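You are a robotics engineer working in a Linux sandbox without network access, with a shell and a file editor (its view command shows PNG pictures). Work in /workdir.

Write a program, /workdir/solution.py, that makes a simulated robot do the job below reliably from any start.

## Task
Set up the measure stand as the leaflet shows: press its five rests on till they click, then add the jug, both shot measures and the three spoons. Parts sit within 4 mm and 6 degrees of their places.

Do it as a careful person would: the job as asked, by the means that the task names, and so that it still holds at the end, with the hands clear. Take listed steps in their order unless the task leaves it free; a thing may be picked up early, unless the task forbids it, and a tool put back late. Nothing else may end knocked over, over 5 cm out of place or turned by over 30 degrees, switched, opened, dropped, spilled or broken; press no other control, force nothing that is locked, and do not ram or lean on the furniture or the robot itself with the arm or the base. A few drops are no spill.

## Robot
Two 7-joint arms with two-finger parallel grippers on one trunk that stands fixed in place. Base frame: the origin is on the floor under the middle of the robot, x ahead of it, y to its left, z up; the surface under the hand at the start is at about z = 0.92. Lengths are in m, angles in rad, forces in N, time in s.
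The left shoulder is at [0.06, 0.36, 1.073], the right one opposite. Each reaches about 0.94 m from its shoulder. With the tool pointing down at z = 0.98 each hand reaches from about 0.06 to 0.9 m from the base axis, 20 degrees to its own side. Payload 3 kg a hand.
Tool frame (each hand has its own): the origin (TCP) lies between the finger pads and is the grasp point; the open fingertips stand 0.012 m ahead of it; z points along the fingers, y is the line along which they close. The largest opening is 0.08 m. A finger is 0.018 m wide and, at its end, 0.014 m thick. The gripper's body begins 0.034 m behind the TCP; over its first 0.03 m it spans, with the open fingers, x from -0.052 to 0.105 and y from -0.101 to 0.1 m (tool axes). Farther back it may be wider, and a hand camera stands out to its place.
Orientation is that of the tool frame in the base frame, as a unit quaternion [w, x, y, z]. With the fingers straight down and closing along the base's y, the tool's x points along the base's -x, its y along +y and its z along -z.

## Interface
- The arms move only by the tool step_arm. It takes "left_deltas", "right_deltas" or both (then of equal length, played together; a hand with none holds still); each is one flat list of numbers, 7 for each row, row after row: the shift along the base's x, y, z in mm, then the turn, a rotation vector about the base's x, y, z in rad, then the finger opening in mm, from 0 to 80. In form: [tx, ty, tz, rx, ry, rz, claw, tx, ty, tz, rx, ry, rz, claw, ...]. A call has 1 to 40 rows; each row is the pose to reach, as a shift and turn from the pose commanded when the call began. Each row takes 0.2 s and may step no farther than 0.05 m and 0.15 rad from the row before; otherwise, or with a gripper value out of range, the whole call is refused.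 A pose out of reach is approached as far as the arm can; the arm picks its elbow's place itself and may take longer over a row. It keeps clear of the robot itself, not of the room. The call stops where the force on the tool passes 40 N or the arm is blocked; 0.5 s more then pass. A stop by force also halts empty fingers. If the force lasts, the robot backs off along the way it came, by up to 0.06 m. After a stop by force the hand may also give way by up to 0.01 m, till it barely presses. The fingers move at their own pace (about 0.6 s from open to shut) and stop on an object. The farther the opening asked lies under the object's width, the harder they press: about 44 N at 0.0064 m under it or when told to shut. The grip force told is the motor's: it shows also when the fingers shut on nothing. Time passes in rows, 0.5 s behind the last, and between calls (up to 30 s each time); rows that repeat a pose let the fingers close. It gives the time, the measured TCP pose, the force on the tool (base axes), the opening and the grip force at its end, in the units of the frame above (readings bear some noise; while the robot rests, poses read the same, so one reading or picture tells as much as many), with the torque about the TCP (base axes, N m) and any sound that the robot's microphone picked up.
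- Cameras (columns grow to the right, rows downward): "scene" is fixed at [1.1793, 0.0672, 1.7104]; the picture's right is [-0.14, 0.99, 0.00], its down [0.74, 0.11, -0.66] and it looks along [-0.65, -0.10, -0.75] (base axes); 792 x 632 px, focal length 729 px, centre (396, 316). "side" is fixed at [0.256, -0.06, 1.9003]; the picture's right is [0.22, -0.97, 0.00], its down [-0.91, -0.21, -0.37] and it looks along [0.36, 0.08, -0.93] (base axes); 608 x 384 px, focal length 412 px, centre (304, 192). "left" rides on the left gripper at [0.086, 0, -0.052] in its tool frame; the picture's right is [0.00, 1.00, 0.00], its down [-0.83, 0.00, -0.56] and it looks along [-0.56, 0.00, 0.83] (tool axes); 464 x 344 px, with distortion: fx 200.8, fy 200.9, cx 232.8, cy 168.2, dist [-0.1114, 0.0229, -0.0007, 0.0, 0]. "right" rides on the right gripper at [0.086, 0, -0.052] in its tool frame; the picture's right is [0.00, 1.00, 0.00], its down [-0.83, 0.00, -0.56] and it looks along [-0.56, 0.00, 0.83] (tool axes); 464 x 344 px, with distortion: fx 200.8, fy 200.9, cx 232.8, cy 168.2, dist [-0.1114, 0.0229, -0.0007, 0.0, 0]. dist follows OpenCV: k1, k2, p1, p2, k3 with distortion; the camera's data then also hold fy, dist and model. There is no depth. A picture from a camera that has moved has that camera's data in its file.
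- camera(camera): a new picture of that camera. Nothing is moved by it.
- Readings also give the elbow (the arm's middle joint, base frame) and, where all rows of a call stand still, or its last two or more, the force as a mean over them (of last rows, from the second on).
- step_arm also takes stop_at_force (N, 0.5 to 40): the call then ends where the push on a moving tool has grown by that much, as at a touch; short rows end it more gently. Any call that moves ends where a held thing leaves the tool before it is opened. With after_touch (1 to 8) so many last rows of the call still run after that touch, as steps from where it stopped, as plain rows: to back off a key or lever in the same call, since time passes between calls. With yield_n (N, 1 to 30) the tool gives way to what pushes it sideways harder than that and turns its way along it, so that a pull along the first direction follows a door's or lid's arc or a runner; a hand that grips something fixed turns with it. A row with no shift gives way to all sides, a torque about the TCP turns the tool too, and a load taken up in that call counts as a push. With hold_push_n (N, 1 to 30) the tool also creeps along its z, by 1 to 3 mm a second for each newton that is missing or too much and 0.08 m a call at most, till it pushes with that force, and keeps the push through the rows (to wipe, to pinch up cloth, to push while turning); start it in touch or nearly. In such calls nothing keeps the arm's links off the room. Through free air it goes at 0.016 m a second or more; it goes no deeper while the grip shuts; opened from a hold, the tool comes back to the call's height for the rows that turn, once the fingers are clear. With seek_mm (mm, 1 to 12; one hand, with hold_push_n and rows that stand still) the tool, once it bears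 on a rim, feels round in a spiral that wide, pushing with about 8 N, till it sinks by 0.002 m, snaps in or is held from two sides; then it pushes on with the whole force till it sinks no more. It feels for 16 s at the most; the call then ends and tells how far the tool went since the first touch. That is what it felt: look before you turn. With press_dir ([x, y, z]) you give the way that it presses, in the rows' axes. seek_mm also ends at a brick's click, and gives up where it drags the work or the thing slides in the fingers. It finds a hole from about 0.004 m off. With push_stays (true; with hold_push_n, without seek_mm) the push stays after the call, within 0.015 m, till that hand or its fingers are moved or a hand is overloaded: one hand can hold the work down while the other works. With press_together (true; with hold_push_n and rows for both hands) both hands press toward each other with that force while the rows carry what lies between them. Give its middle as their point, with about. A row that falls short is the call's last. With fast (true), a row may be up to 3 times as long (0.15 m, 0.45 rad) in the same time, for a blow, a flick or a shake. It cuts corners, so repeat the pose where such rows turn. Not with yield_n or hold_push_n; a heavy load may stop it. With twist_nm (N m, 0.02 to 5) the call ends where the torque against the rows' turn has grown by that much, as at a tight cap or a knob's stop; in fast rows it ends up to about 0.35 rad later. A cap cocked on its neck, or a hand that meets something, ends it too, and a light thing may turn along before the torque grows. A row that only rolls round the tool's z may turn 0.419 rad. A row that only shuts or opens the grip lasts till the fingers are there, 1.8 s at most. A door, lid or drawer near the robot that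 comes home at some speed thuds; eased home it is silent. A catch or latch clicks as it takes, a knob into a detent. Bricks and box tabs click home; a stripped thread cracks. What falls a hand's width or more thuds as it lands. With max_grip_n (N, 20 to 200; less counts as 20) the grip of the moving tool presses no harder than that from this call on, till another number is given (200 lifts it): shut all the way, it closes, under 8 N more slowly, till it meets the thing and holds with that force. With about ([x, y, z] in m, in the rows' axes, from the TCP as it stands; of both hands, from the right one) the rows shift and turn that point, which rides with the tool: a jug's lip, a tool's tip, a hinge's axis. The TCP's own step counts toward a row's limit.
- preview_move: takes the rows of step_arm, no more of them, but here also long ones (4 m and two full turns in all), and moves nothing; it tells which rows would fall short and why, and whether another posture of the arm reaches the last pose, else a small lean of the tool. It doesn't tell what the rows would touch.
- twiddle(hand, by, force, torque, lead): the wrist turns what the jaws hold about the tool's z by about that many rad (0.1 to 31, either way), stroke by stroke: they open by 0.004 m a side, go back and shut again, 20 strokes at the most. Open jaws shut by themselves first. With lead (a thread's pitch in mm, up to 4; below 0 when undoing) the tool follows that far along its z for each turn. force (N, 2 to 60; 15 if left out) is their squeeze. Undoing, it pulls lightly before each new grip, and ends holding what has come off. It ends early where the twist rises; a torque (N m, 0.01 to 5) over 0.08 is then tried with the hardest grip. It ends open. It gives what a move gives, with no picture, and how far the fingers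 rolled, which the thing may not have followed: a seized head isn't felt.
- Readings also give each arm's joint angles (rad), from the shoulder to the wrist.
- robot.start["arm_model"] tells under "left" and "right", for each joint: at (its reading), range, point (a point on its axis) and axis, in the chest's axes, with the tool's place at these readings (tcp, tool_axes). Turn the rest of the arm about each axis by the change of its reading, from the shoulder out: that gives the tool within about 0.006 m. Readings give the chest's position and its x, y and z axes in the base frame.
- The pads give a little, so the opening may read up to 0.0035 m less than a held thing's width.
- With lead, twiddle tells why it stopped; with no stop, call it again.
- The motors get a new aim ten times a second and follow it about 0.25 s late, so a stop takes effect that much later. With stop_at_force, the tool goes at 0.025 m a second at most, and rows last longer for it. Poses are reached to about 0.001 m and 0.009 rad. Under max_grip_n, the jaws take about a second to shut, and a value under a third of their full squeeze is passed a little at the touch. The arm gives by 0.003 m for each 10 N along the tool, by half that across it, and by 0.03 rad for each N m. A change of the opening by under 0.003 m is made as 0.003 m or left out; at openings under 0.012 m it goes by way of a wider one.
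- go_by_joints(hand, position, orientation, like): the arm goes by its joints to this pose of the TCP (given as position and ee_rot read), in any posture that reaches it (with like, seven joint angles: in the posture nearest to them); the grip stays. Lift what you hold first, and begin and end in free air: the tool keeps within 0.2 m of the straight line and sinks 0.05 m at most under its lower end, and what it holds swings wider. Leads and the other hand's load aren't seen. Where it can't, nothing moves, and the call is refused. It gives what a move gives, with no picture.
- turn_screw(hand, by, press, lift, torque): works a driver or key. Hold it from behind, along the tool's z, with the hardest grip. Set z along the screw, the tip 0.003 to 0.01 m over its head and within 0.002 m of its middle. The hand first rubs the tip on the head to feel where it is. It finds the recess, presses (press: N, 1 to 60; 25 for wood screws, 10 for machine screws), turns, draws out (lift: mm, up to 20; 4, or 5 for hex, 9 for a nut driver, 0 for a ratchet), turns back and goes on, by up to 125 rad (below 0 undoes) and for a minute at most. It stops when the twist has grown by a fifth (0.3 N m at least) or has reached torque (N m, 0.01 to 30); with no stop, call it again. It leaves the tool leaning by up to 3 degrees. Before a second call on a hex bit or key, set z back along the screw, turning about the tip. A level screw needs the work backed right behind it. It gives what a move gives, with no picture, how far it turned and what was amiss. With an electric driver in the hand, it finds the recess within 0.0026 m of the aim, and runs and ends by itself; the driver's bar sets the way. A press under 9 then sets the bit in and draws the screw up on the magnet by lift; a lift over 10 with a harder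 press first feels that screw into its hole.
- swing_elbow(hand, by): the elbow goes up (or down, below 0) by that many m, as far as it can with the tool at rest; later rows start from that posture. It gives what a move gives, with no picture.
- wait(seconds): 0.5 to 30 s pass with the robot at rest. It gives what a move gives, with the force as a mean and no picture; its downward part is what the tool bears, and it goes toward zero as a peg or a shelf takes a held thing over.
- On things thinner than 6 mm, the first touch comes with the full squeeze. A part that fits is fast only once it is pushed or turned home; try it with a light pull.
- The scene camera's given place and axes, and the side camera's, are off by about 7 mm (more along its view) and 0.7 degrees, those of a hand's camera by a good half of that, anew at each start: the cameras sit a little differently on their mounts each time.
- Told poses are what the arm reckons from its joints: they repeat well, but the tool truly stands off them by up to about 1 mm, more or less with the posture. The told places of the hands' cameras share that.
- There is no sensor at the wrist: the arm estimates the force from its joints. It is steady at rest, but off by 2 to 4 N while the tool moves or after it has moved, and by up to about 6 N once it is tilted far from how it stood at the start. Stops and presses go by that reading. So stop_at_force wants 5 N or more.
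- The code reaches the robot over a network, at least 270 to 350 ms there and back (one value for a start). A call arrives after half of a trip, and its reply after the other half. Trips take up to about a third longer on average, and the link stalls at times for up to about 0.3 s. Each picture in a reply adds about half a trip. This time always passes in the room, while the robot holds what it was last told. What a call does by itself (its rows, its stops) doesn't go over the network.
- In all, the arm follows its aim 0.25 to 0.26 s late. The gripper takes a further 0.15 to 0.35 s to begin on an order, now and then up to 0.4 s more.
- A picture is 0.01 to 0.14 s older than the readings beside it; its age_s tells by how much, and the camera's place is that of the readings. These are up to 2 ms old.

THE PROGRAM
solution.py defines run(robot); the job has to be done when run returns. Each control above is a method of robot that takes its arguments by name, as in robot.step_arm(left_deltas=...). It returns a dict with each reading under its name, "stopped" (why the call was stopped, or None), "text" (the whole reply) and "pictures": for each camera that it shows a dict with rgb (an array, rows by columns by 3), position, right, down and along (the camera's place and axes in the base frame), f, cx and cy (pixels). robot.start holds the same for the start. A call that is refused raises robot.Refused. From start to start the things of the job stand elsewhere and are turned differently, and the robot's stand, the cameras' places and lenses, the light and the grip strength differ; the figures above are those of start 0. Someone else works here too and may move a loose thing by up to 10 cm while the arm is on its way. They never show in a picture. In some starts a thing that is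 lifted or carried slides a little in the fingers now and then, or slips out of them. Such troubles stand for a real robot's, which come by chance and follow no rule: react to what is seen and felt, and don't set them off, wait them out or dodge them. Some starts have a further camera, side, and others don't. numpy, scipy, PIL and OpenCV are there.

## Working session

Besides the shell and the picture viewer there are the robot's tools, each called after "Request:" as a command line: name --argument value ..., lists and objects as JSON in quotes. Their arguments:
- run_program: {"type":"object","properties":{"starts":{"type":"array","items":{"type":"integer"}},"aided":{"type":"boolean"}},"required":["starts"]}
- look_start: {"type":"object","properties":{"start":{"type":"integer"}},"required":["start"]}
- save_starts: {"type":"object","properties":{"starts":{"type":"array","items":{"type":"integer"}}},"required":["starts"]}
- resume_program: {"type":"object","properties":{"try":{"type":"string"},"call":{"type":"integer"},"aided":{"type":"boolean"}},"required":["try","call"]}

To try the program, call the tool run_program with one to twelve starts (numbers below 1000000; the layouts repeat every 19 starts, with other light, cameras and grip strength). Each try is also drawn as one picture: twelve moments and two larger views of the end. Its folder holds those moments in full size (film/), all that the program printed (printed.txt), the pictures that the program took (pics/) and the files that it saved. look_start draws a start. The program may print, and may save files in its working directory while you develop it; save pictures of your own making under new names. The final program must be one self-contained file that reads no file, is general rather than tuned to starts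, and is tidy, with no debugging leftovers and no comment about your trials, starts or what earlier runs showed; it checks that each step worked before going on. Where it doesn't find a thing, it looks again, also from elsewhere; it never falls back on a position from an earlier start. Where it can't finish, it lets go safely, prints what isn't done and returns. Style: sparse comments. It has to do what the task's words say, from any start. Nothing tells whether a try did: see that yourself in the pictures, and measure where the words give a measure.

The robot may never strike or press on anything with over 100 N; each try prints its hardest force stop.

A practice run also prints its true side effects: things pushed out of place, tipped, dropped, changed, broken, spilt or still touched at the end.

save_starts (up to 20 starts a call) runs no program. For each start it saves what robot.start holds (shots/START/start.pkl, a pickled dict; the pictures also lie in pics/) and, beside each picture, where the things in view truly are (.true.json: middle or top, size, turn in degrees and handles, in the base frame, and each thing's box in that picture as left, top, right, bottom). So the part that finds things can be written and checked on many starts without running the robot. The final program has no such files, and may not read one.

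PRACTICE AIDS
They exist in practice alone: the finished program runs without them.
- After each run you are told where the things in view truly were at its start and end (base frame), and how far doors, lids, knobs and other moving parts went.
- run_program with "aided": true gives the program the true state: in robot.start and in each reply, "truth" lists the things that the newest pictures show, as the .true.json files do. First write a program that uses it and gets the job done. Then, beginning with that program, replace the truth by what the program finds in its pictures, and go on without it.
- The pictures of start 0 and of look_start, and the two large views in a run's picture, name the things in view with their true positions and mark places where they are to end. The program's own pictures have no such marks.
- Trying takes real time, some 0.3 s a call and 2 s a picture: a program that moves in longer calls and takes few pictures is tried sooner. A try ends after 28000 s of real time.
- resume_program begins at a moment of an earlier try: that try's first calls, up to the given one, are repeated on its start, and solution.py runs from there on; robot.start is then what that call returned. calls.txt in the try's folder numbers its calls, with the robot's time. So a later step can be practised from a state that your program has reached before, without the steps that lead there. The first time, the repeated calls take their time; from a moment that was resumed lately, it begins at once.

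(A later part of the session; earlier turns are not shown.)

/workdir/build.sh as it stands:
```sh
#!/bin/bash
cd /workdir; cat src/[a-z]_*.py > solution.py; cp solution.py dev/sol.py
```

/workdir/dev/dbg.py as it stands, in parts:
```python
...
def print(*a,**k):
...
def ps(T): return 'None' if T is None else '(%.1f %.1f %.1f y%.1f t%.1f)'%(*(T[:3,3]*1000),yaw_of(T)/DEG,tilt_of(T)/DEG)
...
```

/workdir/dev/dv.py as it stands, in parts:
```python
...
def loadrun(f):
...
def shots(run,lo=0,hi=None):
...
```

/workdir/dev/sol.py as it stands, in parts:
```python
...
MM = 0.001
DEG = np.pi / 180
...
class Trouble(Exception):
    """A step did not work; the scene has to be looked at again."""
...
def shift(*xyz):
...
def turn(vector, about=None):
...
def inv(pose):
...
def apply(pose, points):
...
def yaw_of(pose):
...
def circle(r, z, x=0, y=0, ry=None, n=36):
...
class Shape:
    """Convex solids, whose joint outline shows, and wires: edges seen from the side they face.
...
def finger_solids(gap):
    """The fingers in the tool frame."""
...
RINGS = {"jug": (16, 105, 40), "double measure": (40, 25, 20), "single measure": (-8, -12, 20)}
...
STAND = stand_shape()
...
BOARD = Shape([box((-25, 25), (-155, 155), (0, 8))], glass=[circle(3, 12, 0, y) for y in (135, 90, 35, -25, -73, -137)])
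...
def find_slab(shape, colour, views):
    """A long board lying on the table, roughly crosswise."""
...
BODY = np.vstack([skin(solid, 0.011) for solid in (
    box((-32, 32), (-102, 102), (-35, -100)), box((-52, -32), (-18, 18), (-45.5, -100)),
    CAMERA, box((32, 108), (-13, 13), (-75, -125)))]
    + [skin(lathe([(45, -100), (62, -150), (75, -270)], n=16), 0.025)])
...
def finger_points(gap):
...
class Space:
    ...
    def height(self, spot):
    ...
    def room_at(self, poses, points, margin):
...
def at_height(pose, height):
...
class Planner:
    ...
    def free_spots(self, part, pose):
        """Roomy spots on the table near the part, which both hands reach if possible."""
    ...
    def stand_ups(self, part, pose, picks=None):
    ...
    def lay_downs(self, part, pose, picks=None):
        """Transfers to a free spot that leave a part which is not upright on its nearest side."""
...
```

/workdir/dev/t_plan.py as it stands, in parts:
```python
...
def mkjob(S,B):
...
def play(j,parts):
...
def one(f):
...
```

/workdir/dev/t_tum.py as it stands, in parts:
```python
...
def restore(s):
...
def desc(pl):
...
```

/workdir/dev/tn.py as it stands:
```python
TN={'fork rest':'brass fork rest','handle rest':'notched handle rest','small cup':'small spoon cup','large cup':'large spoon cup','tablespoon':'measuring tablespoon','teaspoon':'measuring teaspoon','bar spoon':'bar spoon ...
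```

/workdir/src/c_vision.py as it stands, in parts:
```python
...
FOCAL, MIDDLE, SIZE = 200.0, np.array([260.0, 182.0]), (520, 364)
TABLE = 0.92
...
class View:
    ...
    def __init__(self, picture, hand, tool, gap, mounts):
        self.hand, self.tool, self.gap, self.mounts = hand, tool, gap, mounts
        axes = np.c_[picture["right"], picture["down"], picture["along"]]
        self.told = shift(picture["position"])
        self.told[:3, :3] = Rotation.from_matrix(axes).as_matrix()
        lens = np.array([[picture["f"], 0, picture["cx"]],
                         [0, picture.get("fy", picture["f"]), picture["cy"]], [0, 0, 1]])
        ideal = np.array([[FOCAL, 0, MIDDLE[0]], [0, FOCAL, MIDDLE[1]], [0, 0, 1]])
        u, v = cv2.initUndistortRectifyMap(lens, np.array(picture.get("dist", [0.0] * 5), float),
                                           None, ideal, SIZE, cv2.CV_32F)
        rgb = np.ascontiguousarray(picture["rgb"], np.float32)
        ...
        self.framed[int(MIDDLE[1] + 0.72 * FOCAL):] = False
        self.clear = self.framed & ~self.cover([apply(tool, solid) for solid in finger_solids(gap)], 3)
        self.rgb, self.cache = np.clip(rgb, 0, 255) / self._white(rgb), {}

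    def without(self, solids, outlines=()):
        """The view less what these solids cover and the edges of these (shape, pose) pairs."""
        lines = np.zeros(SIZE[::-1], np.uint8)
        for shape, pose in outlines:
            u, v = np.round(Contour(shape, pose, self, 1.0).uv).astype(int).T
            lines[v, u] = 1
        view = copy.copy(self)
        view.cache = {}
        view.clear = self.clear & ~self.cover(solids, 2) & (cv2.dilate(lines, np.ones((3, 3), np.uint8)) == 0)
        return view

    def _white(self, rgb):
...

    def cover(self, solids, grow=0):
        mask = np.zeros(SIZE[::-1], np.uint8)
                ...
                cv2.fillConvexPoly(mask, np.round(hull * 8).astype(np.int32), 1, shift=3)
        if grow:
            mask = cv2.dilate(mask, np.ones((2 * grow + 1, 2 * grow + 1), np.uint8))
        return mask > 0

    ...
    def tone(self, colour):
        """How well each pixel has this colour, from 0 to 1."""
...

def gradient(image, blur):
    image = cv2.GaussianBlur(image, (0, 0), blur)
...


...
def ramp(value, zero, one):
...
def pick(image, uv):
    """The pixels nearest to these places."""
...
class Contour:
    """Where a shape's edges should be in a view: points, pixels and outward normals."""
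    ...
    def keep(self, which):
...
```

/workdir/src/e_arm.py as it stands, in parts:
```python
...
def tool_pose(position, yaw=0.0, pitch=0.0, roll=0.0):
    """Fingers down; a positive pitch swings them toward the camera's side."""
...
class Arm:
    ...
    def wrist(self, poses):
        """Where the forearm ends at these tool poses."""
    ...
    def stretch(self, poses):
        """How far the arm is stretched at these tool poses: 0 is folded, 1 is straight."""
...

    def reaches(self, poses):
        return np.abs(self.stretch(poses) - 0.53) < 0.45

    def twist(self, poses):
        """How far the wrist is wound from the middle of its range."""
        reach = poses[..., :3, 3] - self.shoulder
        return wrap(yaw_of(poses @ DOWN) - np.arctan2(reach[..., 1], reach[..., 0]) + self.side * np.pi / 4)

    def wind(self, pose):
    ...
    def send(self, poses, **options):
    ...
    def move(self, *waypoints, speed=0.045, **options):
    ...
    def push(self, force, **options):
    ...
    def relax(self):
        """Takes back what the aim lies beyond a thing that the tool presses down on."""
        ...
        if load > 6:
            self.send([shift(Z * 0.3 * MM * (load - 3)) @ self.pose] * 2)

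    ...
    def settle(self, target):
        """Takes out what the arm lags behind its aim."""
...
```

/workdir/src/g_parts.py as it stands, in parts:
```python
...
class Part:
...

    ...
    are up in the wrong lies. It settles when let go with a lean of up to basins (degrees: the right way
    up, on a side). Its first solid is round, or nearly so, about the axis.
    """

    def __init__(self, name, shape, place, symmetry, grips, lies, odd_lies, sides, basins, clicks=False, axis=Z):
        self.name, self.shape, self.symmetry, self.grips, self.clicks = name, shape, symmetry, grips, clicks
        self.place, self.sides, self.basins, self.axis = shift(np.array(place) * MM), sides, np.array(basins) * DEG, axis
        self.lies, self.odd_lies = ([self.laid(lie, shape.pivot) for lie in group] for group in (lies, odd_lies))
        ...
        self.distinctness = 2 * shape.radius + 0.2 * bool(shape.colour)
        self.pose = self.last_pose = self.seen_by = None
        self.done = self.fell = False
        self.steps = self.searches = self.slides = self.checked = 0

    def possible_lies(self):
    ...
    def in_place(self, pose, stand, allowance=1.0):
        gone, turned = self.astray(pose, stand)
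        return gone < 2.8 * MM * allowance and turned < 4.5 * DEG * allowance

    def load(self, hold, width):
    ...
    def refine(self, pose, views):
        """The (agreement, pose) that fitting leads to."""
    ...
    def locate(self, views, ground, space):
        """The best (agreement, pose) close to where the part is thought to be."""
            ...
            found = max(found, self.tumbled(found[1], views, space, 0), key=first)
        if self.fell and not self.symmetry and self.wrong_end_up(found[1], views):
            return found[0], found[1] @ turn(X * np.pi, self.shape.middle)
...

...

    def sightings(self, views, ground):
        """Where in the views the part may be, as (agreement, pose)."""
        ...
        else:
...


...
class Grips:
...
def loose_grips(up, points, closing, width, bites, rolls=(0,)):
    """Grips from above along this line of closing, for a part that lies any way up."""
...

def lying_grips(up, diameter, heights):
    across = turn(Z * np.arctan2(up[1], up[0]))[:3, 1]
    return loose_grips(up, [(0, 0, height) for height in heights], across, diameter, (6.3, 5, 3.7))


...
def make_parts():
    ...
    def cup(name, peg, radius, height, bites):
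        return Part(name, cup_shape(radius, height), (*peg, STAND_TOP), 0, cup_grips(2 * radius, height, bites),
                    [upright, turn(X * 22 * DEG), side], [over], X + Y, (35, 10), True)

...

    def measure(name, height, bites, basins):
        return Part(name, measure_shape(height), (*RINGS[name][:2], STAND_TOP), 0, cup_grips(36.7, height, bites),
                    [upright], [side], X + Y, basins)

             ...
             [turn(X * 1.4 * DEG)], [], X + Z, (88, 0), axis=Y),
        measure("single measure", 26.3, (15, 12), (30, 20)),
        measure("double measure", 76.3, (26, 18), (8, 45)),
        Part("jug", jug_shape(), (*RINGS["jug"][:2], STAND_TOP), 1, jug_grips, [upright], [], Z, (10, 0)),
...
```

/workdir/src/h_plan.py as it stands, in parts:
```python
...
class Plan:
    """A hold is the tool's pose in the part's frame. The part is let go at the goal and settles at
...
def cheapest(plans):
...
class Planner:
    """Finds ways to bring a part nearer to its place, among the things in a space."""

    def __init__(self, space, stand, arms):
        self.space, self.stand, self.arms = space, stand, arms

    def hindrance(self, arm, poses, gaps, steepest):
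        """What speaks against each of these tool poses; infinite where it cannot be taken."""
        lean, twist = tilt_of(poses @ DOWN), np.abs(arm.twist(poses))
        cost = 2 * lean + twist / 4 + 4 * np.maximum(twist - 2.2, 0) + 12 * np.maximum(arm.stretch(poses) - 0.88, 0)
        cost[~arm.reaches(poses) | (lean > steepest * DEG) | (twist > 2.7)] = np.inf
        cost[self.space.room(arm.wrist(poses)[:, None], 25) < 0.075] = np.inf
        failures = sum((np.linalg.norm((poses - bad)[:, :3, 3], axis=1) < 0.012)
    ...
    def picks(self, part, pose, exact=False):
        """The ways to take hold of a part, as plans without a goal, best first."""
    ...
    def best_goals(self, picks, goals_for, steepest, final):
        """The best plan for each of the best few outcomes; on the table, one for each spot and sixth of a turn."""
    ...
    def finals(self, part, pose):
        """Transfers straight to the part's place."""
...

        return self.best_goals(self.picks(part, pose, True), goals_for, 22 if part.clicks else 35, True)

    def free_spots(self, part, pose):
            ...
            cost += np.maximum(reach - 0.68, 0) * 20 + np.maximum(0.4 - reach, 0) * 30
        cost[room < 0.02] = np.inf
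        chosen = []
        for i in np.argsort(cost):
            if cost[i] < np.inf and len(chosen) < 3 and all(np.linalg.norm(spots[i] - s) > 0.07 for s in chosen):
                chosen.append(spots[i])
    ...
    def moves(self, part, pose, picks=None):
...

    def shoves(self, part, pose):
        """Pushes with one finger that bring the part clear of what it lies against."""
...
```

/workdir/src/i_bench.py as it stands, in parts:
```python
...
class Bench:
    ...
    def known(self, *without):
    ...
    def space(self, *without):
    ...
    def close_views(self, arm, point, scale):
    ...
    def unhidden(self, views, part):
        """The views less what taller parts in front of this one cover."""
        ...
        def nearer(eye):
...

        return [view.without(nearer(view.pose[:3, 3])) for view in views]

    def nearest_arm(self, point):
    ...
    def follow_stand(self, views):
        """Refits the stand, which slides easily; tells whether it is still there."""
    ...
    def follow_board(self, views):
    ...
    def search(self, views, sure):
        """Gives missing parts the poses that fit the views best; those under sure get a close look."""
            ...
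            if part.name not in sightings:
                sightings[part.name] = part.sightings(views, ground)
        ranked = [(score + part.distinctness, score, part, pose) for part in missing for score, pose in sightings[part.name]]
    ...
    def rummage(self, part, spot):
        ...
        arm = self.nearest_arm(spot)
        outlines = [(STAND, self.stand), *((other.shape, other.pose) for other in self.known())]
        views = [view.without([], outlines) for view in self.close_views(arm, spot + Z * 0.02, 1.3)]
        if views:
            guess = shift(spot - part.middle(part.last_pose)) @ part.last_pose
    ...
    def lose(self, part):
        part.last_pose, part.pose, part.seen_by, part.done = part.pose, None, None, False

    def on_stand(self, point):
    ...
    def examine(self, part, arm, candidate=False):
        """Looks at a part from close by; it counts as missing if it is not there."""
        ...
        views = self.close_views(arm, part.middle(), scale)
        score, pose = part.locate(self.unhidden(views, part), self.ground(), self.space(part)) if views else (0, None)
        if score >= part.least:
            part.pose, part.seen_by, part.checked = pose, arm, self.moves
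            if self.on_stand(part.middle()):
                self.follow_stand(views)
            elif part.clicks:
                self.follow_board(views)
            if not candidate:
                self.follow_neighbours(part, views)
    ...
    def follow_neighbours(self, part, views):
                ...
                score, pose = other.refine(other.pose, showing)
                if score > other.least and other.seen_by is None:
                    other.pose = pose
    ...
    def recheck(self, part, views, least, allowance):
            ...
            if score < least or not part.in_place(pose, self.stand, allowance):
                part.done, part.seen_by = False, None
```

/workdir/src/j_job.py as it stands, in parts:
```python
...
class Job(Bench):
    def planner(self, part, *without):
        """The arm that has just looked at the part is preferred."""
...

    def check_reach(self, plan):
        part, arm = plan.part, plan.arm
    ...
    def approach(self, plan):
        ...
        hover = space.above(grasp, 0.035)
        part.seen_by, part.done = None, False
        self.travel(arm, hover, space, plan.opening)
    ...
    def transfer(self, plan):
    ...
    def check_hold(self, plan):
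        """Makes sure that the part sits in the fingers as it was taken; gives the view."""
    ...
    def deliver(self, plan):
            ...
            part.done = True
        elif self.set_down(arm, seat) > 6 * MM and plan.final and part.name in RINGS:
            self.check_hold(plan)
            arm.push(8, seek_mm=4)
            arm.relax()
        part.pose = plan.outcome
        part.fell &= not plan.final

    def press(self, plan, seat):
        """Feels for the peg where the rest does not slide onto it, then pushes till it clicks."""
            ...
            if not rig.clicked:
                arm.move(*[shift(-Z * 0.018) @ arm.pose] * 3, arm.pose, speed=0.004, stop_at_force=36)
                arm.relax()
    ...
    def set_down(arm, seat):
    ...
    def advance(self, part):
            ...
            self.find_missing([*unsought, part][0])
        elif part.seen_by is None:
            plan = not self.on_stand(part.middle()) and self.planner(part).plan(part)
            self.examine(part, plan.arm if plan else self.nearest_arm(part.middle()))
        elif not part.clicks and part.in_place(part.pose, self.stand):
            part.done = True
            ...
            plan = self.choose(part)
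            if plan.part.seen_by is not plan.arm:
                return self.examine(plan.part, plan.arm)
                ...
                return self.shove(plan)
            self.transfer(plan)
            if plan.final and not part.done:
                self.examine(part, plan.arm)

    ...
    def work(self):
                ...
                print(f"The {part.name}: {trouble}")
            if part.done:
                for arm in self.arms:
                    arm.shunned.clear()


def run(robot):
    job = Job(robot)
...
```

```bash
cd /workdir && python3 - <<'E'
import re
def sub(f,a,b):
    s=open(f).read(); assert s.count(a)==1,(f,a,s.count(a)); open(f,'w').write(s.replace(a,b))
# ---- vision
sub('src/c_vision.py','''    def without(self, solids, outlines=()):
        """The view less what these solids cover and the edges of these (shape, pose) pairs."""
        lines = np.zeros(SIZE[::-1], np.uint8)
        for shape, pose in outlines:
            u, v = np.round(Contour(shape, pose, self, 1.0).uv).astype(int).T
            lines[v, u] = 1
        view = copy.copy(self)
        view.cache = {}
        view.clear = self.clear & ~self.cover(solids, 2) & (cv2.dilate(lines, np.ones((3, 3), np.uint8)) == 0)
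        return view
''','''    def without(self, solids, outlines=(), colour=None):
        """The view less what these solids cover, the edges of these (shape, pose) pairs and what has this colour."""
        lines = grow(self.tone(colour) > 0.5, 1) if colour else np.zeros(SIZE[::-1], bool)
        for shape, pose in outlines:
            u, v = np.round(Contour(shape, pose, self, 1.0).uv).astype(int).T
            lines[v, u] = True
        view = copy.copy(self)
        view.cache = {}
        view.clear = self.clear & ~grow(self.cover(solids), 2) & ~grow(lines, 1)
        return view
''')
sub('src/c_vision.py','''~self.cover([apply(tool, solid) for solid in finger_solids(gap)], 3)''','''~grow(self.cover([apply(tool, solid) for solid in finger_solids(gap)]), 3)''')
sub('src/c_vision.py','''    def cover(self, solids, grow=0):''','''    def cover(self, solids):''')
sub('src/c_vision.py','''        if grow:
            mask = cv2.dilate(mask, np.ones((2 * grow + 1, 2 * grow + 1), np.uint8))
''','')
sub('src/c_vision.py','''def gradient(image, blur):''','''def grow(mask, pixels):
    return cv2.dilate(mask.astype(np.uint8), np.ones((2 * pixels + 1, 2 * pixels + 1), np.uint8)) > 0


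def gradient(image, blur):''')
# ---- parts
sub('src/g_parts.py','''    up, on a side). Its first solid is round, or nearly so, about the axis.
    """

    def __init__(self, name, shape, place, symmetry, grips, lies, odd_lies, sides, basins, clicks=False, axis=Z):
        self.name, self.shape, self.symmetry, self.grips, self.clicks = name, shape, symmetry, grips, clicks
''','''    up, on a side). Its first solid is round, or nearly so, about the axis. A round part's mark is a circle
    that shows in one of its ends only: (radius, depth, whether that is the upper end).
    """

    def __init__(self, name, shape, place, symmetry, grips, lies, odd_lies, sides, basins, clicks=False, axis=Z, mark=None):
        self.name, self.shape, self.symmetry, self.grips = name, shape, symmetry, grips
        self.clicks, self.mark = clicks, mark
''')
sub('src/g_parts.py','''        self.pose = self.last_pose = self.seen_by = None
        self.done = self.fell = False
        self.steps = self.searches = self.slides = self.checked = 0
''','''        self.pose = self.last_pose = None
        self.done, self.fell, self.seen_by = False, False, []
        self.steps = self.searches = self.slides = self.asides = self.checked = 0
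''')
sub('src/g_parts.py','''        return gone < 2.8 * MM * allowance and turned < 4.5 * DEG * allowance
''','''        return gone < 2.8 * MM * allowance and turned < 4.5 * DEG * allowance and not self.may_be_rolled(pose)

    def may_be_rolled(self, pose):
        """A rod's roll hardly shows, and it rights itself only on the table."""
        return self.axis is Y and self.fell and pose[2, 3] > TABLE + 0.016
''')
s=open('src/g_parts.py').read()
a=s.index("        if self.fell and not self.symmetry and self.wrong_end_up"); b=s.index("    def sightings(")
s=s[:a]+'''        if not self.fell or not self.odd_lies:
            return found
        if self.mark:
            return found[0], found[1] @ turn(X * np.pi * self.wrong_end_up(found[1], views), self.shape.middle)

        def plausibility(one):
            points = apply(one[1], self.core.corners)
            return one[0] - 0.2 * ramp(space.room(points, 1), 0.004, 0.012) - 0.2 * ramp(-ground.room(points, 0), 0.004, 0.012)

        return max(found, self.refine(found[1] @ turn(Y * np.pi, self.shape.pivot), views), key=plausibility)

    def wrong_end_up(self, pose, views):
        """Which end of a round part is which shows only while it stands on one of them."""
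        if abs(pose[2, 2]) < 0.8:
            return pose[:3, 2] @ self.pose[:3, 2] < 0
        (radius, depth, upper), (rim, _, height) = self.mark, self.shape.corners.max(0) / MM
        standing = pose @ turn(X * np.pi * (pose[2, 2] < 0), self.shape.middle)
        found = count = 0
        for view in views:
            contour = Contour(Shape([circle(radius, height - depth)]), standing, view, 1.5)
            contour.keep(pick(view.cover([apply(standing, circle(rim - 2.2, height))]), contour.uv))
            if len(contour.uv) > 3:
                gap, strength = contour.search(view, 2)
                found, count = found + (strength * np.exp(-(gap / 2) ** 2)).sum(), count + len(gap)
        return ((found / (count + 10) > 0.17) == upper) != (pose[2, 2] > 0)

'''+s[b:]
open('src/g_parts.py','w').write(s)
sub('src/g_parts.py','''[upright, turn(X * 22 * DEG), side], [over], X + Y, (35, 10), True)''','''[upright, turn(X * 22 * DEG), side], [over], X + Y, (35, 10), True, mark=(3.3, 0, False))''')
sub('src/g_parts.py','''    def measure(name, height, bites, basins):''','''    def measure(name, height, bites, basins, mark):''')
sub('src/g_parts.py','''[upright], [side], X + Y, basins)''','''[upright], [side], X + Y, basins, mark=mark)''')
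sub('src/g_parts.py','''(15, 12), (30, 20)),''','''(15, 12), (30, 20), (17.6, 25.3, True)),''')
sub('src/g_parts.py','''(26, 18), (8, 45)),''','''(26, 18), (8, 45), (17.6, 24.5, False)),''')
sub('src/g_parts.py','''def lying_grips(up, diameter, heights):
    across = turn(Z * np.arctan2(up[1], up[0]))[:3, 1]
    return loose_grips(up, [(0, 0, height) for height in heights], across, diameter, (6.3, 5, 3.7))
''','''def lying_grips(up, diameter, heights):
    across = turn(Z * np.arctan2(up[1], up[0]))[:3, 1]
    return loose_grips(up, [(0, 0, height) for height in heights], across, diameter, (6.3, 5, 3.7))
''')
# ---- arm
sub('src/e_arm.py','''            self.send([shift(Z * 0.3 * MM * (load - 3)) @ self.pose] * 2)''','''            self.send([shift(Z * 0.55 * MM * (load - 3)) @ self.pose] * 2)''')
sub('src/e_arm.py','''    def reaches(self, poses):
        return np.abs(self.stretch(poses) - 0.53) < 0.45
''','''    def reaches(self, poses):
        return np.abs(self.stretch(poses) - 0.53) < 0.45

    def elbow_room(self, poses):
        """How far the wrist is from the other arm's shoulder."""
        ends = (self.wrist(poses), poses[..., :3, 3] - 0.207 * poses[..., :3, 2])
        return np.min([np.linalg.norm(end[..., :2] - self.shoulder[:2] * [1, -1], axis=-1) for end in ends], 0)
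''')
# ---- planner
sub('src/h_plan.py','''    """Finds ways to bring a part nearer to its place, among the things in a space."""

    def __init__(self, space, stand, arms):
        self.space, self.stand, self.arms = space, stand, arms
''','''    """Finds ways to bring a part nearer to its place, among the things in a space.

    arms are (arm, penalty) pairs; nothing is put down near the points to avoid.
    """

    def __init__(self, space, stand, arms, avoid=()):
        self.space, self.stand, self.arms, self.avoid = space, stand, arms, avoid
''')
sub('src/h_plan.py','''        cost[~arm.reaches(poses) | (lean > steepest * DEG) | (twist > 2.7)] = np.inf
''','''        cost += 15 * np.maximum(0.42 - arm.elbow_room(poses), 0)
        cost[~arm.reaches(poses) | (lean > steepest * DEG) | (twist > 2.7) | (arm.elbow_room(poses) < 0.34)] = np.inf
''')
sub('src/h_plan.py','''        return self.best_goals(self.picks(part, pose, True), goals_for, 22 if part.clicks else 35, True)''','''        picks = [] if part.may_be_rolled(pose) else self.picks(part, pose, True)
        return self.best_goals(picks, goals_for, 22 if part.clicks else 35, True)''')
sub('src/h_plan.py','''        cost[room < 0.02] = np.inf
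''','''        for point in self.avoid:
            cost += np.maximum(0.2 - np.linalg.norm(spots - point, axis=1), 0) * 60
        cost[room < 0.02] = np.inf
''')
sub('src/h_plan.py','len(chosen) < 3 and','len(chosen) < 4 and')
s=open('src/h_plan.py').read()
a=s.index("    def shoves(")
s=s[:a]+'''    def shoves(self, part, pose, rough=False):
        """Pushes with one finger that bring the part clear of what it lies against; rough ones merely stir it."""
        found, points, middle = [], apply(pose, part.skin), part.middle(pose)
        points[:, 2] += max(TABLE - points[:, 2].min(), 0)
        for angle in np.arange(24) * np.pi / 12:
            way, side = turn(Z * angle)[:3, :2].T
            along, outcome = (points - middle) @ way, shift(way * 0.02) @ pose
            opening = np.ptp(along) + 0.008
            if opening > 0.08:
                continue
            caught = [np.mean(self.space.room((points + way * d)[:, None], 0) < -0.003) for d in (0, 0.006, 0.015, 0.025)]
            if rough:
                prospect = 10 * max(caught) + np.random.uniform(0, 2)
            else:
                prospect = min(plan.cost for plan in self.picks(part, outcome) + [NO_PLAN]) if max(caught) <= caught[0] else np.inf
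            for (arm, penalty), aside, flip in itertools.product(self.arms * bool(prospect < np.inf), (0, 0.006, -0.006), (1, -1)):
                centre = middle + way * (along.min() + along.max()) / 2 + side * aside
                path = np.array([tool_pose(centre + way * d, angle + flip * np.pi / 2) for d in np.arange(5) * 0.006])
                room = min(self.space.room_at(path[:1] if rough else path, finger_points(opening), 1).min() - 0.002,
                           self.space.room_at(path, BODY, 3).min() - 0.004)
                start = shift(-Z * room) @ path[0]
                overlap = points[:, 2].max() - (start[2, 3] - 0.012)
                if overlap > 0.004 and arm.reaches(start) and abs(arm.twist(start)) < 2.5:
                    cost = penalty + abs(arm.twist(start)) / 4 + 50 * abs(aside) + 60 * opening - 200 * min(overlap, 0.01)
                    found.append(Plan(prospect + cost, part, arm, inv(pose) @ start, opening, opening, None, outcome))
        return cheapest(found)

    def stirs(self, part, pose):
        return self.shoves(part, pose, True)

    def advances(self, part, pose):
        """The most direct step that is known to lead on, if there is one."""
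        for plan in self.finals(part, pose):
            return [plan]
        for step, onward in ((self.stand_ups, self.finals), (self.lay_downs, self.stand_ups)):
            for plan in step(part, pose)[:14]:
                if onward(part, plan.outcome):
                    return [plan]
        return []


'''
s=s.replace('''                prospect = min(plan.cost for plan in self.picks(part, outcome) + [NO_PLAN]) if max(caught) <= caught[0] else np.inf
''','''                prospect = next((plan.cost for plan in self.picks(part, outcome)), np.inf) if max(caught) <= caught[0] else np.inf
''')
open('src/h_plan.py','w').write(s)
# ---- bench
sub('src/i_bench.py','''        return [view.without(nearer(view.pose[:3, 3])) for view in views]
''','''        views = [view.without(nearer(view.pose[:3, 3])) for view in views]
        return self.unexplained(views, part) if part.fell else views

    def unexplained(self, views, part):
        """The views less the edges of the stand and of the other parts."""
        outlines = [(STAND, self.stand), *((other.shape, other.pose) for other in self.known(part))]
        return [view.without([], outlines, None if part.shape.colour == "brass" else "brass") for view in views]
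''')
sub('src/i_bench.py','''                sightings[part.name] = part.sightings(views, ground)''','''                sightings[part.name] = part.sightings(self.unexplained(views, part) if part.fell else views, ground)''')
sub('src/i_bench.py','''        outlines = [(STAND, self.stand), *((other.shape, other.pose) for other in self.known())]
        views = [view.without([], outlines) for view in self.close_views(arm, spot + Z * 0.02, 1.3)]
''','''        views = self.unexplained(self.close_views(arm, spot + Z * 0.02, 1.3), part)
''')
sub('src/i_bench.py','''part.last_pose, part.pose, part.seen_by, part.done = part.pose, None, None, False''','''part.last_pose, part.pose, part.seen_by, part.done = part.pose, None, [], False''')
sub('src/i_bench.py','''        score, pose = part.locate(self.unhidden(views, part), self.ground(), self.space(part)) if views else (0, None)
        if score >= part.least:
            part.pose, part.seen_by, part.checked = pose, arm, self.moves
            if self.on_stand(part.middle()):
                self.follow_stand(views)
            elif part.clicks:
                self.follow_board(views)
''','''        if views and self.on_stand(part.middle()):
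            self.follow_stand(views)
        ground = self.ground()
        score, pose = part.locate(self.unhidden(views, part), ground, self.space(part)) if views else (0, None)
        if score >= part.least and (part.clicks or ground.height(part.middle(pose)) < 0.015):
            part.pose, part.seen_by, part.checked = pose, [*part.seen_by, arm], self.moves
            if part.clicks:
                self.follow_board(views)
''')
sub('src/i_bench.py','other.least and other.seen_by is None','other.least and not other.seen_by')
sub('src/i_bench.py','part.done, part.seen_by = False, None','part.done, part.seen_by = False, []')
# ---- job
s=open('src/j_job.py').read()
a=s.index("    def planner("); b=s.index("    def check_reach(")
s=s[:a]+'''    def planner(self, part, *without, avoid=()):
        """The arm that has just looked at the part is preferred."""
        arms = [(arm, 1.5 * (part.seen_by[-1:] not in ([], [arm]))) for arm in self.arms]
        return Planner(self.space(part, *without), self.stand, arms, avoid)

    def make_room(self, part, step):
        """Transfers that clear away something which keeps the part from this kind of step."""
        others = [other for other in self.known(part) if not (other.done and other.clicks) and other.asides < 2]
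        if not step(self.planner(part, *others), part, part.pose):
            return []
        for other in sorted(others, key=lambda other: -np.linalg.norm(other.middle() - part.middle())):
            rest = [one for one in others if one is not other]
            if rest and step(self.planner(part, *rest), part, part.pose):
                others = rest
        return cheapest(plan for other in others
                        for plan in self.planner(other, avoid=[part.middle(), other.middle()]).moves(other, other.pose))

    def choose(self, part):
        """The next step for a part, or for a neighbour that is in its way."""
        for step in (Planner.advances, Planner.moves, Planner.shoves, Planner.stirs):
            for plan in step(self.planner(part), part, part.pose) or self.make_room(part, step):
                return plan
        part.seen_by = []
        for arm in self.arms:
            arm.shunned.clear()
        raise Trouble("there is no room to take hold of it")

'''+s[b:]
open('src/j_job.py','w').write(s)
sub('src/j_job.py','part.seen_by, part.done = None, False','part.seen_by, part.done = [], False')
sub('src/j_job.py','''        elif part.seen_by is None:
            plan = not self.on_stand(part.middle()) and self.planner(part).plan(part)
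            self.examine(part, plan.arm if plan else self.nearest_arm(part.middle()))
''','''        elif not part.seen_by:
            plans = not self.on_stand(part.middle()) and self.planner(part).advances(part, part.pose)
            self.examine(part, plans[0].arm if plans else self.nearest_arm(part.middle()))
''')
sub('src/j_job.py','''            if plan.part.seen_by is not plan.arm:''','''            if plan.arm not in plan.part.seen_by:''')
sub('src/j_job.py','''            self.transfer(plan)
            if plan.final and not part.done:''','''            self.transfer(plan)
            plan.part.asides += plan.part is not part
            if plan.final and not part.done:''')
sub('src/j_job.py','''            if part.done:
                for arm in self.arms:
                    arm.shunned.clear()
''','''            if part.done:
                for arm in self.arms:
                    arm.shunned.clear()
                for other in self.parts:
                    other.asides = 0
''')
sub('src/j_job.py','''        elif self.set_down(arm, seat) > 6 * MM and plan.final and part.name in RINGS:
            self.check_hold(plan)
            arm.push(8, seek_mm=4)
            arm.relax()
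        part.pose''','''        elif self.set_down(arm, seat) > 5.5 * MM and plan.final:
            self.check_hold(plan)
            self.ease_in(plan, seat)
        part.pose''')
sub('src/j_job.py','''    def press(self, plan, seat):''','''    def ease_in(self, plan, seat):
        """Finds the way in for a part that has come down on the edge of its ring or notch."""
        arm = plan.arm
        if plan.part.name in RINGS:
            arm.push(8, seek_mm=4)
            return arm.relax()
        clear = arm.pose[2, 3] + 0.004
        for aside in (-2, 2, -3.5, 3.5, 0):
            beside = shift(self.stand[:3, 0] * aside * MM) @ seat
            arm.move(at_height(arm.pose, clear), at_height(beside, clear))
            arm.settle(at_height(beside, clear))
            if self.set_down(arm, beside) < 5 * MM:
                return

    def press(self, plan, seat):''')
sub('src/j_job.py','''arm.move(*[shift(-Z * 0.018) @ arm.pose] * 3, arm.pose, speed=0.004, stop_at_force=36)''','''arm.move(*[shift(-Z * 0.018) @ arm.pose] * 3, arm.pose, speed=0.002, stop_at_force=33)''')
E
grep -n "seen_by\|\.plan(\|detour\|looks_open" src/*.py dev/dbg.py dev/drop.py dev/flip.py dev/t_*.py | cut -c1-140; cat dev/t_plan.py dev/t_odd.py | cut -c1-220
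```

```text
src/g_parts.py:23:        self.done, self.fell, self.seen_by = False, False, []
src/i_bench.py:221:        part.last_pose, part.pose, part.seen_by, part.done = part.pose, None, [], False
src/i_bench.py:235:            part.pose, part.seen_by, part.checked = pose, [*part.seen_by, arm], self.moves
src/i_bench.py:254:                if score > other.least and not other.seen_by:
src/i_bench.py:264:                part.done, part.seen_by = False, []
src/j_job.py:6:        arms = [(arm, 1.5 * (part.seen_by[-1:] not in ([], [arm]))) for arm in self.arms]
src/j_job.py:26:        part.seen_by = []
src/j_job.py:53:        part.seen_by, part.done = [], False
src/j_job.py:213:        elif not part.seen_by:
src/j_job.py:220:            if plan.arm not in plan.part.seen_by:
dev/flip.py:7:Part.looks_open=_lo
dev/flip.py:20:                    if part.seen_by is plan[0].arm: break
import sys; sys.path.insert(0,'/workdir/dev'); sys.path.insert(0,'/workdir')
from t_find import *
import pickle,types
class FakeRobot: start=pickle.load(open('/workdir/shots/0/start.pkl','rb'))
R=pickle.load(open('/workdir/dev/close.pkl','rb'))
def desc(pl):
    if pl.goal is None: return 'SHOVE%s(%.1f)'%(pl.arm.hand[0],pl.cost)
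    a=pl.part.pose@pl.hold; b=pl.goal@pl.hold
    return '%s%s(%.1f l%d>%d%s)'%('F' if pl.final else 'U' if pl.outcome[2,2]>.9 and pl.part.pose[2,2]<.75 else 'M',pl.arm.hand[0],pl.cost,tilt_of(a@DOWN)/DEG,tilt_of(b@DOWN)/DEG,' r%d'%(distance(pl.goal,pl.outcome)[1]/D
def mkjob(S,B):
    j=Job(FakeRobot); j.stand=j.anchor=S; j.board=B; return j
def play(j,parts):
    out=''
    for part in parts:
        if part.pose is None: continue
        out+=' | '+part.name[:2]+' '
        for k in range(6):
            try: pl=j.choose(part)
            except Trouble: out+='NONE!!!'; part.pose=j.stand@part.place; break
            out+=('['+pl.part.name[:2]+']' if pl.part is not part else '')+desc(pl)
            pl.part.pose=pl.outcome
            if pl.final: part.done=True; break
    return out
def one(f):
    n=int(re.search(r'start(\d+)',f)[1])
    if sys.argv[1:] and str(n) not in sys.argv[1:]: return
    A=loadrun(f); S=A[0].stand; B=find_slab(BOARD,'beech',[v for v in A if v.tag=='survey'])
    j=mkjob(S,B); t=time.time()
    for g,i,name,p,a in sorted(R,key=lambda r:-r[3][1,3]):
        if g==f: [q for q in j.parts if q.name==name and q.pose is None][0].pose=p
    print(n,play(j,j.parts),'%.0fs'%(time.time()-t),flush=True)
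if __name__=='__main__':
    from multiprocessing import Pool
    Pool(2).map(one,sorted(glob.glob('/workdir/runs/00[89]*/shots.pkl')),1)
from t_plan import *
def case(a):
    k,lie,seed=a; rng=np.random.default_rng(seed)
    S=shots('013_start40')[30]['stand']; j=mkjob(S,None); part=j.parts[k]
    for p in j.parts[:k]: p.pose=S@p.place; p.done=True
    part.pose=S@shift(rng.uniform(-.3,-.18),rng.uniform(-.1,.2),0)@turn(Z*rng.uniform(0,6.3))@part.odd_lies[lie]; t=time.time()
    print(play(j,[part]),'%.0fs'%(time.time()-t),flush=True)
if __name__=='__main__':
    from multiprocessing import Pool
    Pool(2).map(case,[(k,0,s) for k in range(2,10) for s in (0,1)],1)
```

```bash
cd /workdir && ./build.sh && export OMP_NUM_THREADS=1 && cat > dev/t_mc.py <<'E'
from t_plan import *
FILES=sorted(glob.glob('/workdir/runs/00[89]*/shots.pkl')); C={}
def base(f):
    if f not in C:
        A=loadrun(f); C[f]=A[0].stand,find_slab(BOARD,'beech',[v for v in A if v.tag=='survey'])
    j=mkjob(*C[f])
    for g,i,name,p,a in sorted(R,key=lambda r:-r[3][1,3]):
        if g==f: [q for q in j.parts if q.name==name and q.pose is None][0].pose=p
    return j
def case(a):
    k,seed=a; rng=np.random.default_rng(seed*20+k); j=base(FILES[seed%len(FILES)]); S=j.stand; part=j.parts[k]
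    for p in j.parts[:k]: p.pose=S@p.place; p.done=True
    sp=j.space(part); lies=part.lies+part.odd_lies
    if part.name.endswith('cup'): lies.pop(1)
    for _ in range(3000):
        n=rng.integers(len(lies)); pose=S@shift(rng.uniform(-.13,.075),rng.uniform(-.2,.2),0)@turn(Z*rng.uniform(0,6.3))@lies[n]
        pts=apply(pose,part.skin); lift=-sp.room(pts,0); pose=shift(Z*lift)@pose; h=apply(pose,part.skin)[:,2].min()-TABLE
        if abs(h-sp.height(apply(pose,part.shape.pivot)))<0.001 and h<0.015: break
    else: return
    part.pose=pose; part.fell=True; t=time.time(); where='%s lie%d %s'%(a,n,np.round(apply(inv(S),part.middle())[:2]*1000))
    out=play(j,[part]); bad='NONE' in out or 'F' not in out.split(')')[-2]
    if bad or len(sys.argv)>2: print(where,out[:170],'%.0fs'%(time.time()-t),flush=True)
    return k,bad,out.count('('),time.time()-t
if __name__=='__main__':
    from multiprocessing import Pool
    r=np.array([x for x in Pool(2).map(case,eval(sys.argv[1]),1) if x])
    for k in np.unique(r[:,0]): print(int(k),(r[:,0]==k).sum(),r[r[:,0]==k][:,1:].mean(0).round(2))
E
cd dev && (timeout 280 python3 t_plan.py | cut -c1-330); cat > /tmp/t.py <<'E'
import sys; sys.path.insert(0,'/workdir/dev'); sys.path.insert(0,'/workdir')
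from t_plan import *
from t_tum import restore
for i in (48,63):
    j=restore(shots('015_start52')[i-1]); t=time.time(); print(play(j,j.parts[:2]),time.time()-t)
E
python3 /tmp/t.py
```

```text
33  | fo Ml(1.6 l10>7 r1)Ur(5.7 l31>55 r4)Fl(0.5 l0>0) | fo Ml(4.9 l36>35 r0)Ur(4.7 l30>54 r4)Fl(0.5 l0>0) | ha Ul(4.1 l13>57 r4)Fr(0.6 l0>0) | sm Fr(1.5 l25>0) | la Fr(1.3 l18>0) | ta Fl(5.3 l17>17) | te Fl(1.8 l3>11) | ba Fr(2.1 l1>0) | si Ml(4.4 l34>33 r1)Fl(0.5 l0>0) | do Fl(0.4 l0>0) | ju Fl(1.4 l6>6) 3s
23  | fo Mr(0.2 l0>0)Ul(4.4 l31>55 r4)Fl(0.4 l0>0) | fo SHOVEl(1.0)Ur(5.7 l31>55 r4)Fr(0.4 l0>0) | ha Ul(5.5 l28>57 r3)Fr(0.3 l0>0) | sm Fr(0.3 l1>0) | la Fr(0.5 l0>0) | ta Fr(7.2 l20>23) | te Fr(1.5 l3>6) | ba Fr(1.2 l1>0) | si Fl(1.7 l11>11) | do Fr(1.7 l11>12) | ju Fl(1.3 l6>6) 4s
19  | fo Fr(0.6 l0>0) | fo Fr(0.5 l0>0) | ha Ur(6.4 l23>63 r4)Fr(0.4 l0>0) | sm Fr(0.3 l1>0) | la Fr(0.3 l1>0) | ta Fr(5.9 l16>19) | te Fr(1.4 l3>5) | ba Fr(1.9 l7>8) | si Fl(3.2 l23>24) | do Fr(0.8 l0>0) | ju Fl(1.6 l6>6) 1s
20  | fo Ml(5.2 l30>29 r0)Ul(4.8 l30>55 r4)Fl(0.6 l0>0) | fo Mr(0.1 l0>0)Ul(4.9 l31>55 r3)Fl(0.6 l0>0) | ha Mr(8.1 l11>11 r22)Ur(5.1 l22>63 r4)Fr(0.3 l0>0) | sm Fr(0.4 l1>0) | la Fr(0.4 l1>0) | ta Fl(7.5 l17>17) | te Fr(1.5 l3>6) | ba Fr(5.4 l1>0) | si Fl(0.5 l0>0) | do Fl(0.4 l0>0) | ju Fl(1.5 l7>6) 4s
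21  | fo Ml(2.0 l19>19)Ur(5.0 l30>54 r3)Fl(0.4 l0>0) | fo Fr(0.7 l0>0) | ha Ur(4.2 l27>57 r4)Fr(0.8 l0>0) | sm Fr(1.5 l27>0) | la Fr(0.7 l1>0) | ta Ml(0.5 l0>0)Fr(6.6 l17>17) | te Fl(4.3 l21>11) | ba Fr(2.2 l1>0) | si Fl(1.1 l0>0) | do Fl(1.7 l12>11) | ju Fl(1.2 l6>6) 3s
24  | fo Fl(1.7 l0>0) | fo SHOVEl(1.8)Ur(9.0 l26>58 r3)Fl(0.4 l0>0) | ha Ul(5.1 l9>57 r4)Fr(0.5 l0>0) | sm Fr(0.4 l1>0) | la Fr(0.5 l0>0) | ta Fl(6.1 l16>19) | te Fl(1.6 l3>6) | ba Fr(2.8 l6>7) | si Ml(7.4 l41>41 r0)Fl(0.5 l0>0) | do Fl(0.3 l0>0) | ju Fl(1.3 l6>6) 3s
25  | fo Fl(0.6 l0>0) | fo Ml(2.6 l25>23 r1)Ul(4.0 l30>54 r4)Fr(0.5 l0>0) | ha Fr(1.2 l0>0) | sm Fr(0.4 l0>0) | la Fr(1.0 l0>0) | ta Fl(7.3 l25>17) | te Fl(4.6 l8>14) | ba Fl(2.6 l6>7) | si Fl(0.5 l0>0) | do Fl(1.2 l0>0) | ju Fl(1.4 l6>6) 3s
27  | fo Fl(1.6 l10>10) | fo Ur(4.4 l30>55 r4)Fr(0.7 l0>0) | ha Ul(5.0 l19>63 r4)Fr(1.1 l0>0) | sm Fr(0.3 l0>0) | la Fr(1.0 l0>0) | ta Fl(7.2 l20>15) | te Fl(3.3 l10>0) | ba Fl(1.8 l6>7) | si Fl(0.5 l1>0) | do Fl(1.2 l0>0) | ju Fl(1.1 l6>6) 2s
30  | fo SHOVEl(0.8)Ml(1.0 l10>9)Ur(3.7 l31>54 r3)Fr(0.5 l0>0) | fo SHOVEr(6.1)Ul(10.7 l30>54 r3)Fr(0.4 l0>0) | ha Fr(0.5 l0>0) | sm Fr(0.4 l1>0) | la Fr(0.5 l1>0) | ta Fr(7.4 l19>23) | te Fr(4.6 l8>14) | ba Fr(1.2 l1>0) | si Fl(2.5 l11>11) | do Fr(1.2 l0>0) | ju Fl(1.4 l6>6) 5s
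34  | fo Fr(0.7 l0>0) | fo Fr(0.6 l0>0) | ha Mr(3.5 l24>12)Ul(5.6 l18>68 r3)Fr(0.4 l0>0) | sm Fr(0.3 l1>0) | la Fr(0.5 l1>0) | ta Fr(5.9 l17>19) | te Fr(1.5 l3>6) | ba Fr(2.8 l6>7) | si Fl(2.8 l0>0) | do Fr(0.4 l0>0) | ju Fl(1.6 l6>6) 2s
31  | fo Fl(0.7 l0>0) | fo [ha]Mr(0.2 l0>0)SHOVEr(2.3)Mr(3.8 l0>0 r0)Ul(6.0 l30>54 r4)Fr(0.4 l0>0) | ha Fr(0.3 l0>0) | sm Fr(0.4 l1>0) | la Fr(1.3 l0>0) | ta Fr(6.9 l15>19) | te Fr(1.8 l2>11) | ba Fr(1.8 l6>8) | si Fl(0.7 l0>0) | do Fr(0.7 l0>0) | ju Fl(1.5 l6>6) 11s
36  | fo [do]Ml(0.1 l0>0)SHOVEl(1.0)Ul(4.1 l31>54 r4)Fl(2.2 l19>19) | fo Mr(0.6 l0>0)Ur(4.6 l30>55 r3)Fr(0.4 l0>0) | ha Ur(5.7 l22>63 r3)Fr(1.2 l10>10) | sm Fr(0.3 l0>0) | la Fr(0.5 l1>0) | ta Fr(6.5 l18>17) | te Fr(1.4 l4>6) | ba Fl(1.9 l1>0) | si Fl(0.6 l0>0) | do Fr(0.6 l0>0) | ju Fl(1.6 l6>6) 19s
 | fo SHOVEl(4.4)SHOVEl(2.8)[fo]Mr(3.9 l19>19 r1)Ml(2.1 l20>19 r5)Ul(5.4 l31>55 r3)Fl(0.6 l0>0) | fo Ur(4.6 l30>54 r3)Fl(0.4 l0>0) 86.77697157859802
 | fo SHOVEr(1.6)Ur(7.5 l26>54 r4)Fl(0.5 l0>0) | fo [ba]Ml(2.0 l9>9)Ml(1.2 l0>0 r5)Ur(6.8 l30>55 r3)Fl(0.4 l0>0) 32.45682454109192
```

```bash
cd /workdir/dev && export OMP_NUM_THREADS=1 && timeout 570 python3 t_mc.py "[(k,s) for s in range(10) for k in range(10)]"
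```

```text
(5, 3) lie0 [-125.  146.]  | ta Mr(3.2 l7>7)Ml(0.4 l0>0)Ml(0.4 l0>0)Ml(0.4 l0>0)Ml(0.4 l0>0)Ml(0.4 l0>0) 31s
(0, 9) lie4 [  46. -119.]  | fo SHOVEr(1.5)SHOVEr(1.8)SHOVEr(1.8)SHOVEr(1.8)SHOVEr(1.6)SHOVEr(1.7) 13s
(4, 9) lie0 [  34. -105.]  | la NONE!!! 1s
(3, 9) lie2 [28. 98.]  | sm SHOVEr(2.5)SHOVEl(2.4)SHOVEl(2.4)SHOVEl(2.4)SHOVEl(2.4)SHOVEl(2.4) 23s
0 10 [0.1  2.4  1.68]
1 10 [0.   2.9  0.94]
2 10 [0.   1.9  2.27]
3 10 [0.1  2.1  4.86]
4 10 [0.1  2.2  3.49]
5 10 [0.1  2.5  5.37]
6 10 [0.   2.   2.13]
7 10 [0.  1.5 0.2]
8 10 [0.   1.9  1.49]
9 10 [0.   1.3  0.34]
```

```bash
cd /workdir/dev && export OMP_NUM_THREADS=1 && cat > /tmp/t.py <<'E'
import sys; sys.path.insert(0,'/workdir/dev'); sys.path.insert(0,'/workdir')
import t_mc
from t_mc import *
def dbg(j,parts):
    part=parts[0]; print(part.name,'stand',ps(j.stand))
    for k in range(3):
        pl=j.planner(part); print('  ',ps(inv(j.stand)@part.pose),'picks',len(pl.picks(part,part.pose)),len(pl.picks(part,part.pose,True)),'spots',[np.round(apply(inv(j.stand),x)[:2]*1000) for x in pl.free_spots(part,part.pose)],'su',[(desc(p),len(pl.picks(part,p.outcome,True)),round(yaw_of(p.outcome)/DEG)) for p in pl.stand_ups(part,part.pose)][:6],len(pl.lay_downs(part,part.pose)))
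        try: p=j.choose(part); p.part.pose=p.outcome
        except Trouble: break
    return '(F)'
t_mc.play=dbg
for a in [(5,3),(0,9),(4,9),(3,9)]: case(a)
E
python3 /tmp/t.py | cut -c1-420
```

```text
tablespoon stand [635.6   2.9 919.4] yaw 0.1 tilt 0.0
   [-124.7  182.3    1. ] yaw 179.1 tilt 12.4 picks 2 2 spots [array([-340.,   40.]), array([-340.,  -40.]), array([-340.,  120.]), array([-340., -120.])] su [('Mr(3.2 l7>7)', 190, -166), ('Mr(3.3 l7>7)', 376, -121), ('Mr(3.5 l7>7)', 282, 164), ('Mr(3.6 l7>7)', 149, 179), ('Mr(3.7 l7>7)', 366, -61), ('Mr(3.8 l7>7)', 143, 164)] 0
   [-348.9   75.3    0.4] yaw -165.9 tilt 12.4 picks 190 190 spots [array([-340.,   40.]), array([-340.,  -40.]), array([-340.,  120.]), array([-340., -120.])] su [('Ml(0.4 l0>0)', 190, -166), ('Ml(0.4 l0>0)', 188, 179), ('Ml(1.0 l0>0)', 368, 119), ('Ml(1.0 l0>0)', 376, -106), ('Mr(1.5 l0>0)', 255, -166), ('Mr(1.6 l0>0)', 149, 179)] 0
   [-348.9   75.3    0.4] yaw -165.9 tilt 12.4 picks 190 190 spots [array([-340.,   40.]), array([-340.,  -40.]), array([-340.,  120.]), array([-340., -120.])] su [('Ml(0.4 l0>0)', 190, -166), ('Ml(0.4 l0>0)', 188, 179), ('Ml(1.0 l0>0)', 368, 119), ('Ml(1.0 l0>0)', 376, -106), ('Mr(1.5 l0>0)', 255, -166), ('Mr(1.6 l0>0)', 149, 179)] 0
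fork rest stand [687.5 -47.4 919. ] yaw 0.0 tilt 0.0
   [  57.2 -134.8   23.4] yaw -9.5 tilt 90.0 picks 0 0 spots [array([-320.,  -40.]), array([-320.,   40.]), array([-300.,  120.]), array([-320., -120.])] su [] 0
   [  52.1 -115.5   23.4] yaw -9.5 tilt 90.0 picks 0 0 spots [array([-320.,  -40.]), array([-320.,   40.]), array([-300.,  120.]), array([-320., -120.])] su [] 0
   [ 46.9 -96.2  23.4] yaw -9.5 tilt 90.0 picks 0 0 spots [array([-320.,  -40.]), array([-320.,   40.]), array([-300.,  120.]), array([-320., -120.])] su [] 0
large cup stand [687.5 -47.4 919. ] yaw 0.0 tilt 0.0
   [  34.5 -105.1   14.1] yaw 141.3 tilt 0.0 picks 0 0 spots [array([-320.,  -40.]), array([-320.,   40.]), array([-300.,  120.]), array([-320., -120.])] su [] 0
small cup stand [687.5 -47.4 919. ] yaw 0.0 tilt 0.0
   [28.2 98.4 35.2] yaw 45.0 tilt 180.0 picks 242 0 spots [array([-280.,  140.]), array([-320.,   80.]), array([-320.,    0.]), array([-320.,  -80.])] su [] 0
   [ 23.  117.7  35.2] yaw 45.0 tilt 180.0 picks 258 0 spots [array([-280.,  140.]), array([-320.,   80.]), array([-320.,    0.]), array([-320.,  -80.])] su [] 0
   [ 13.  100.4  35.1] yaw 45.0 tilt 180.0 picks 451 0 spots [array([-280.,  140.]), array([-320.,   80.]), array([-320.,    0.]), array([-320.,  -80.])] su [] 0
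```

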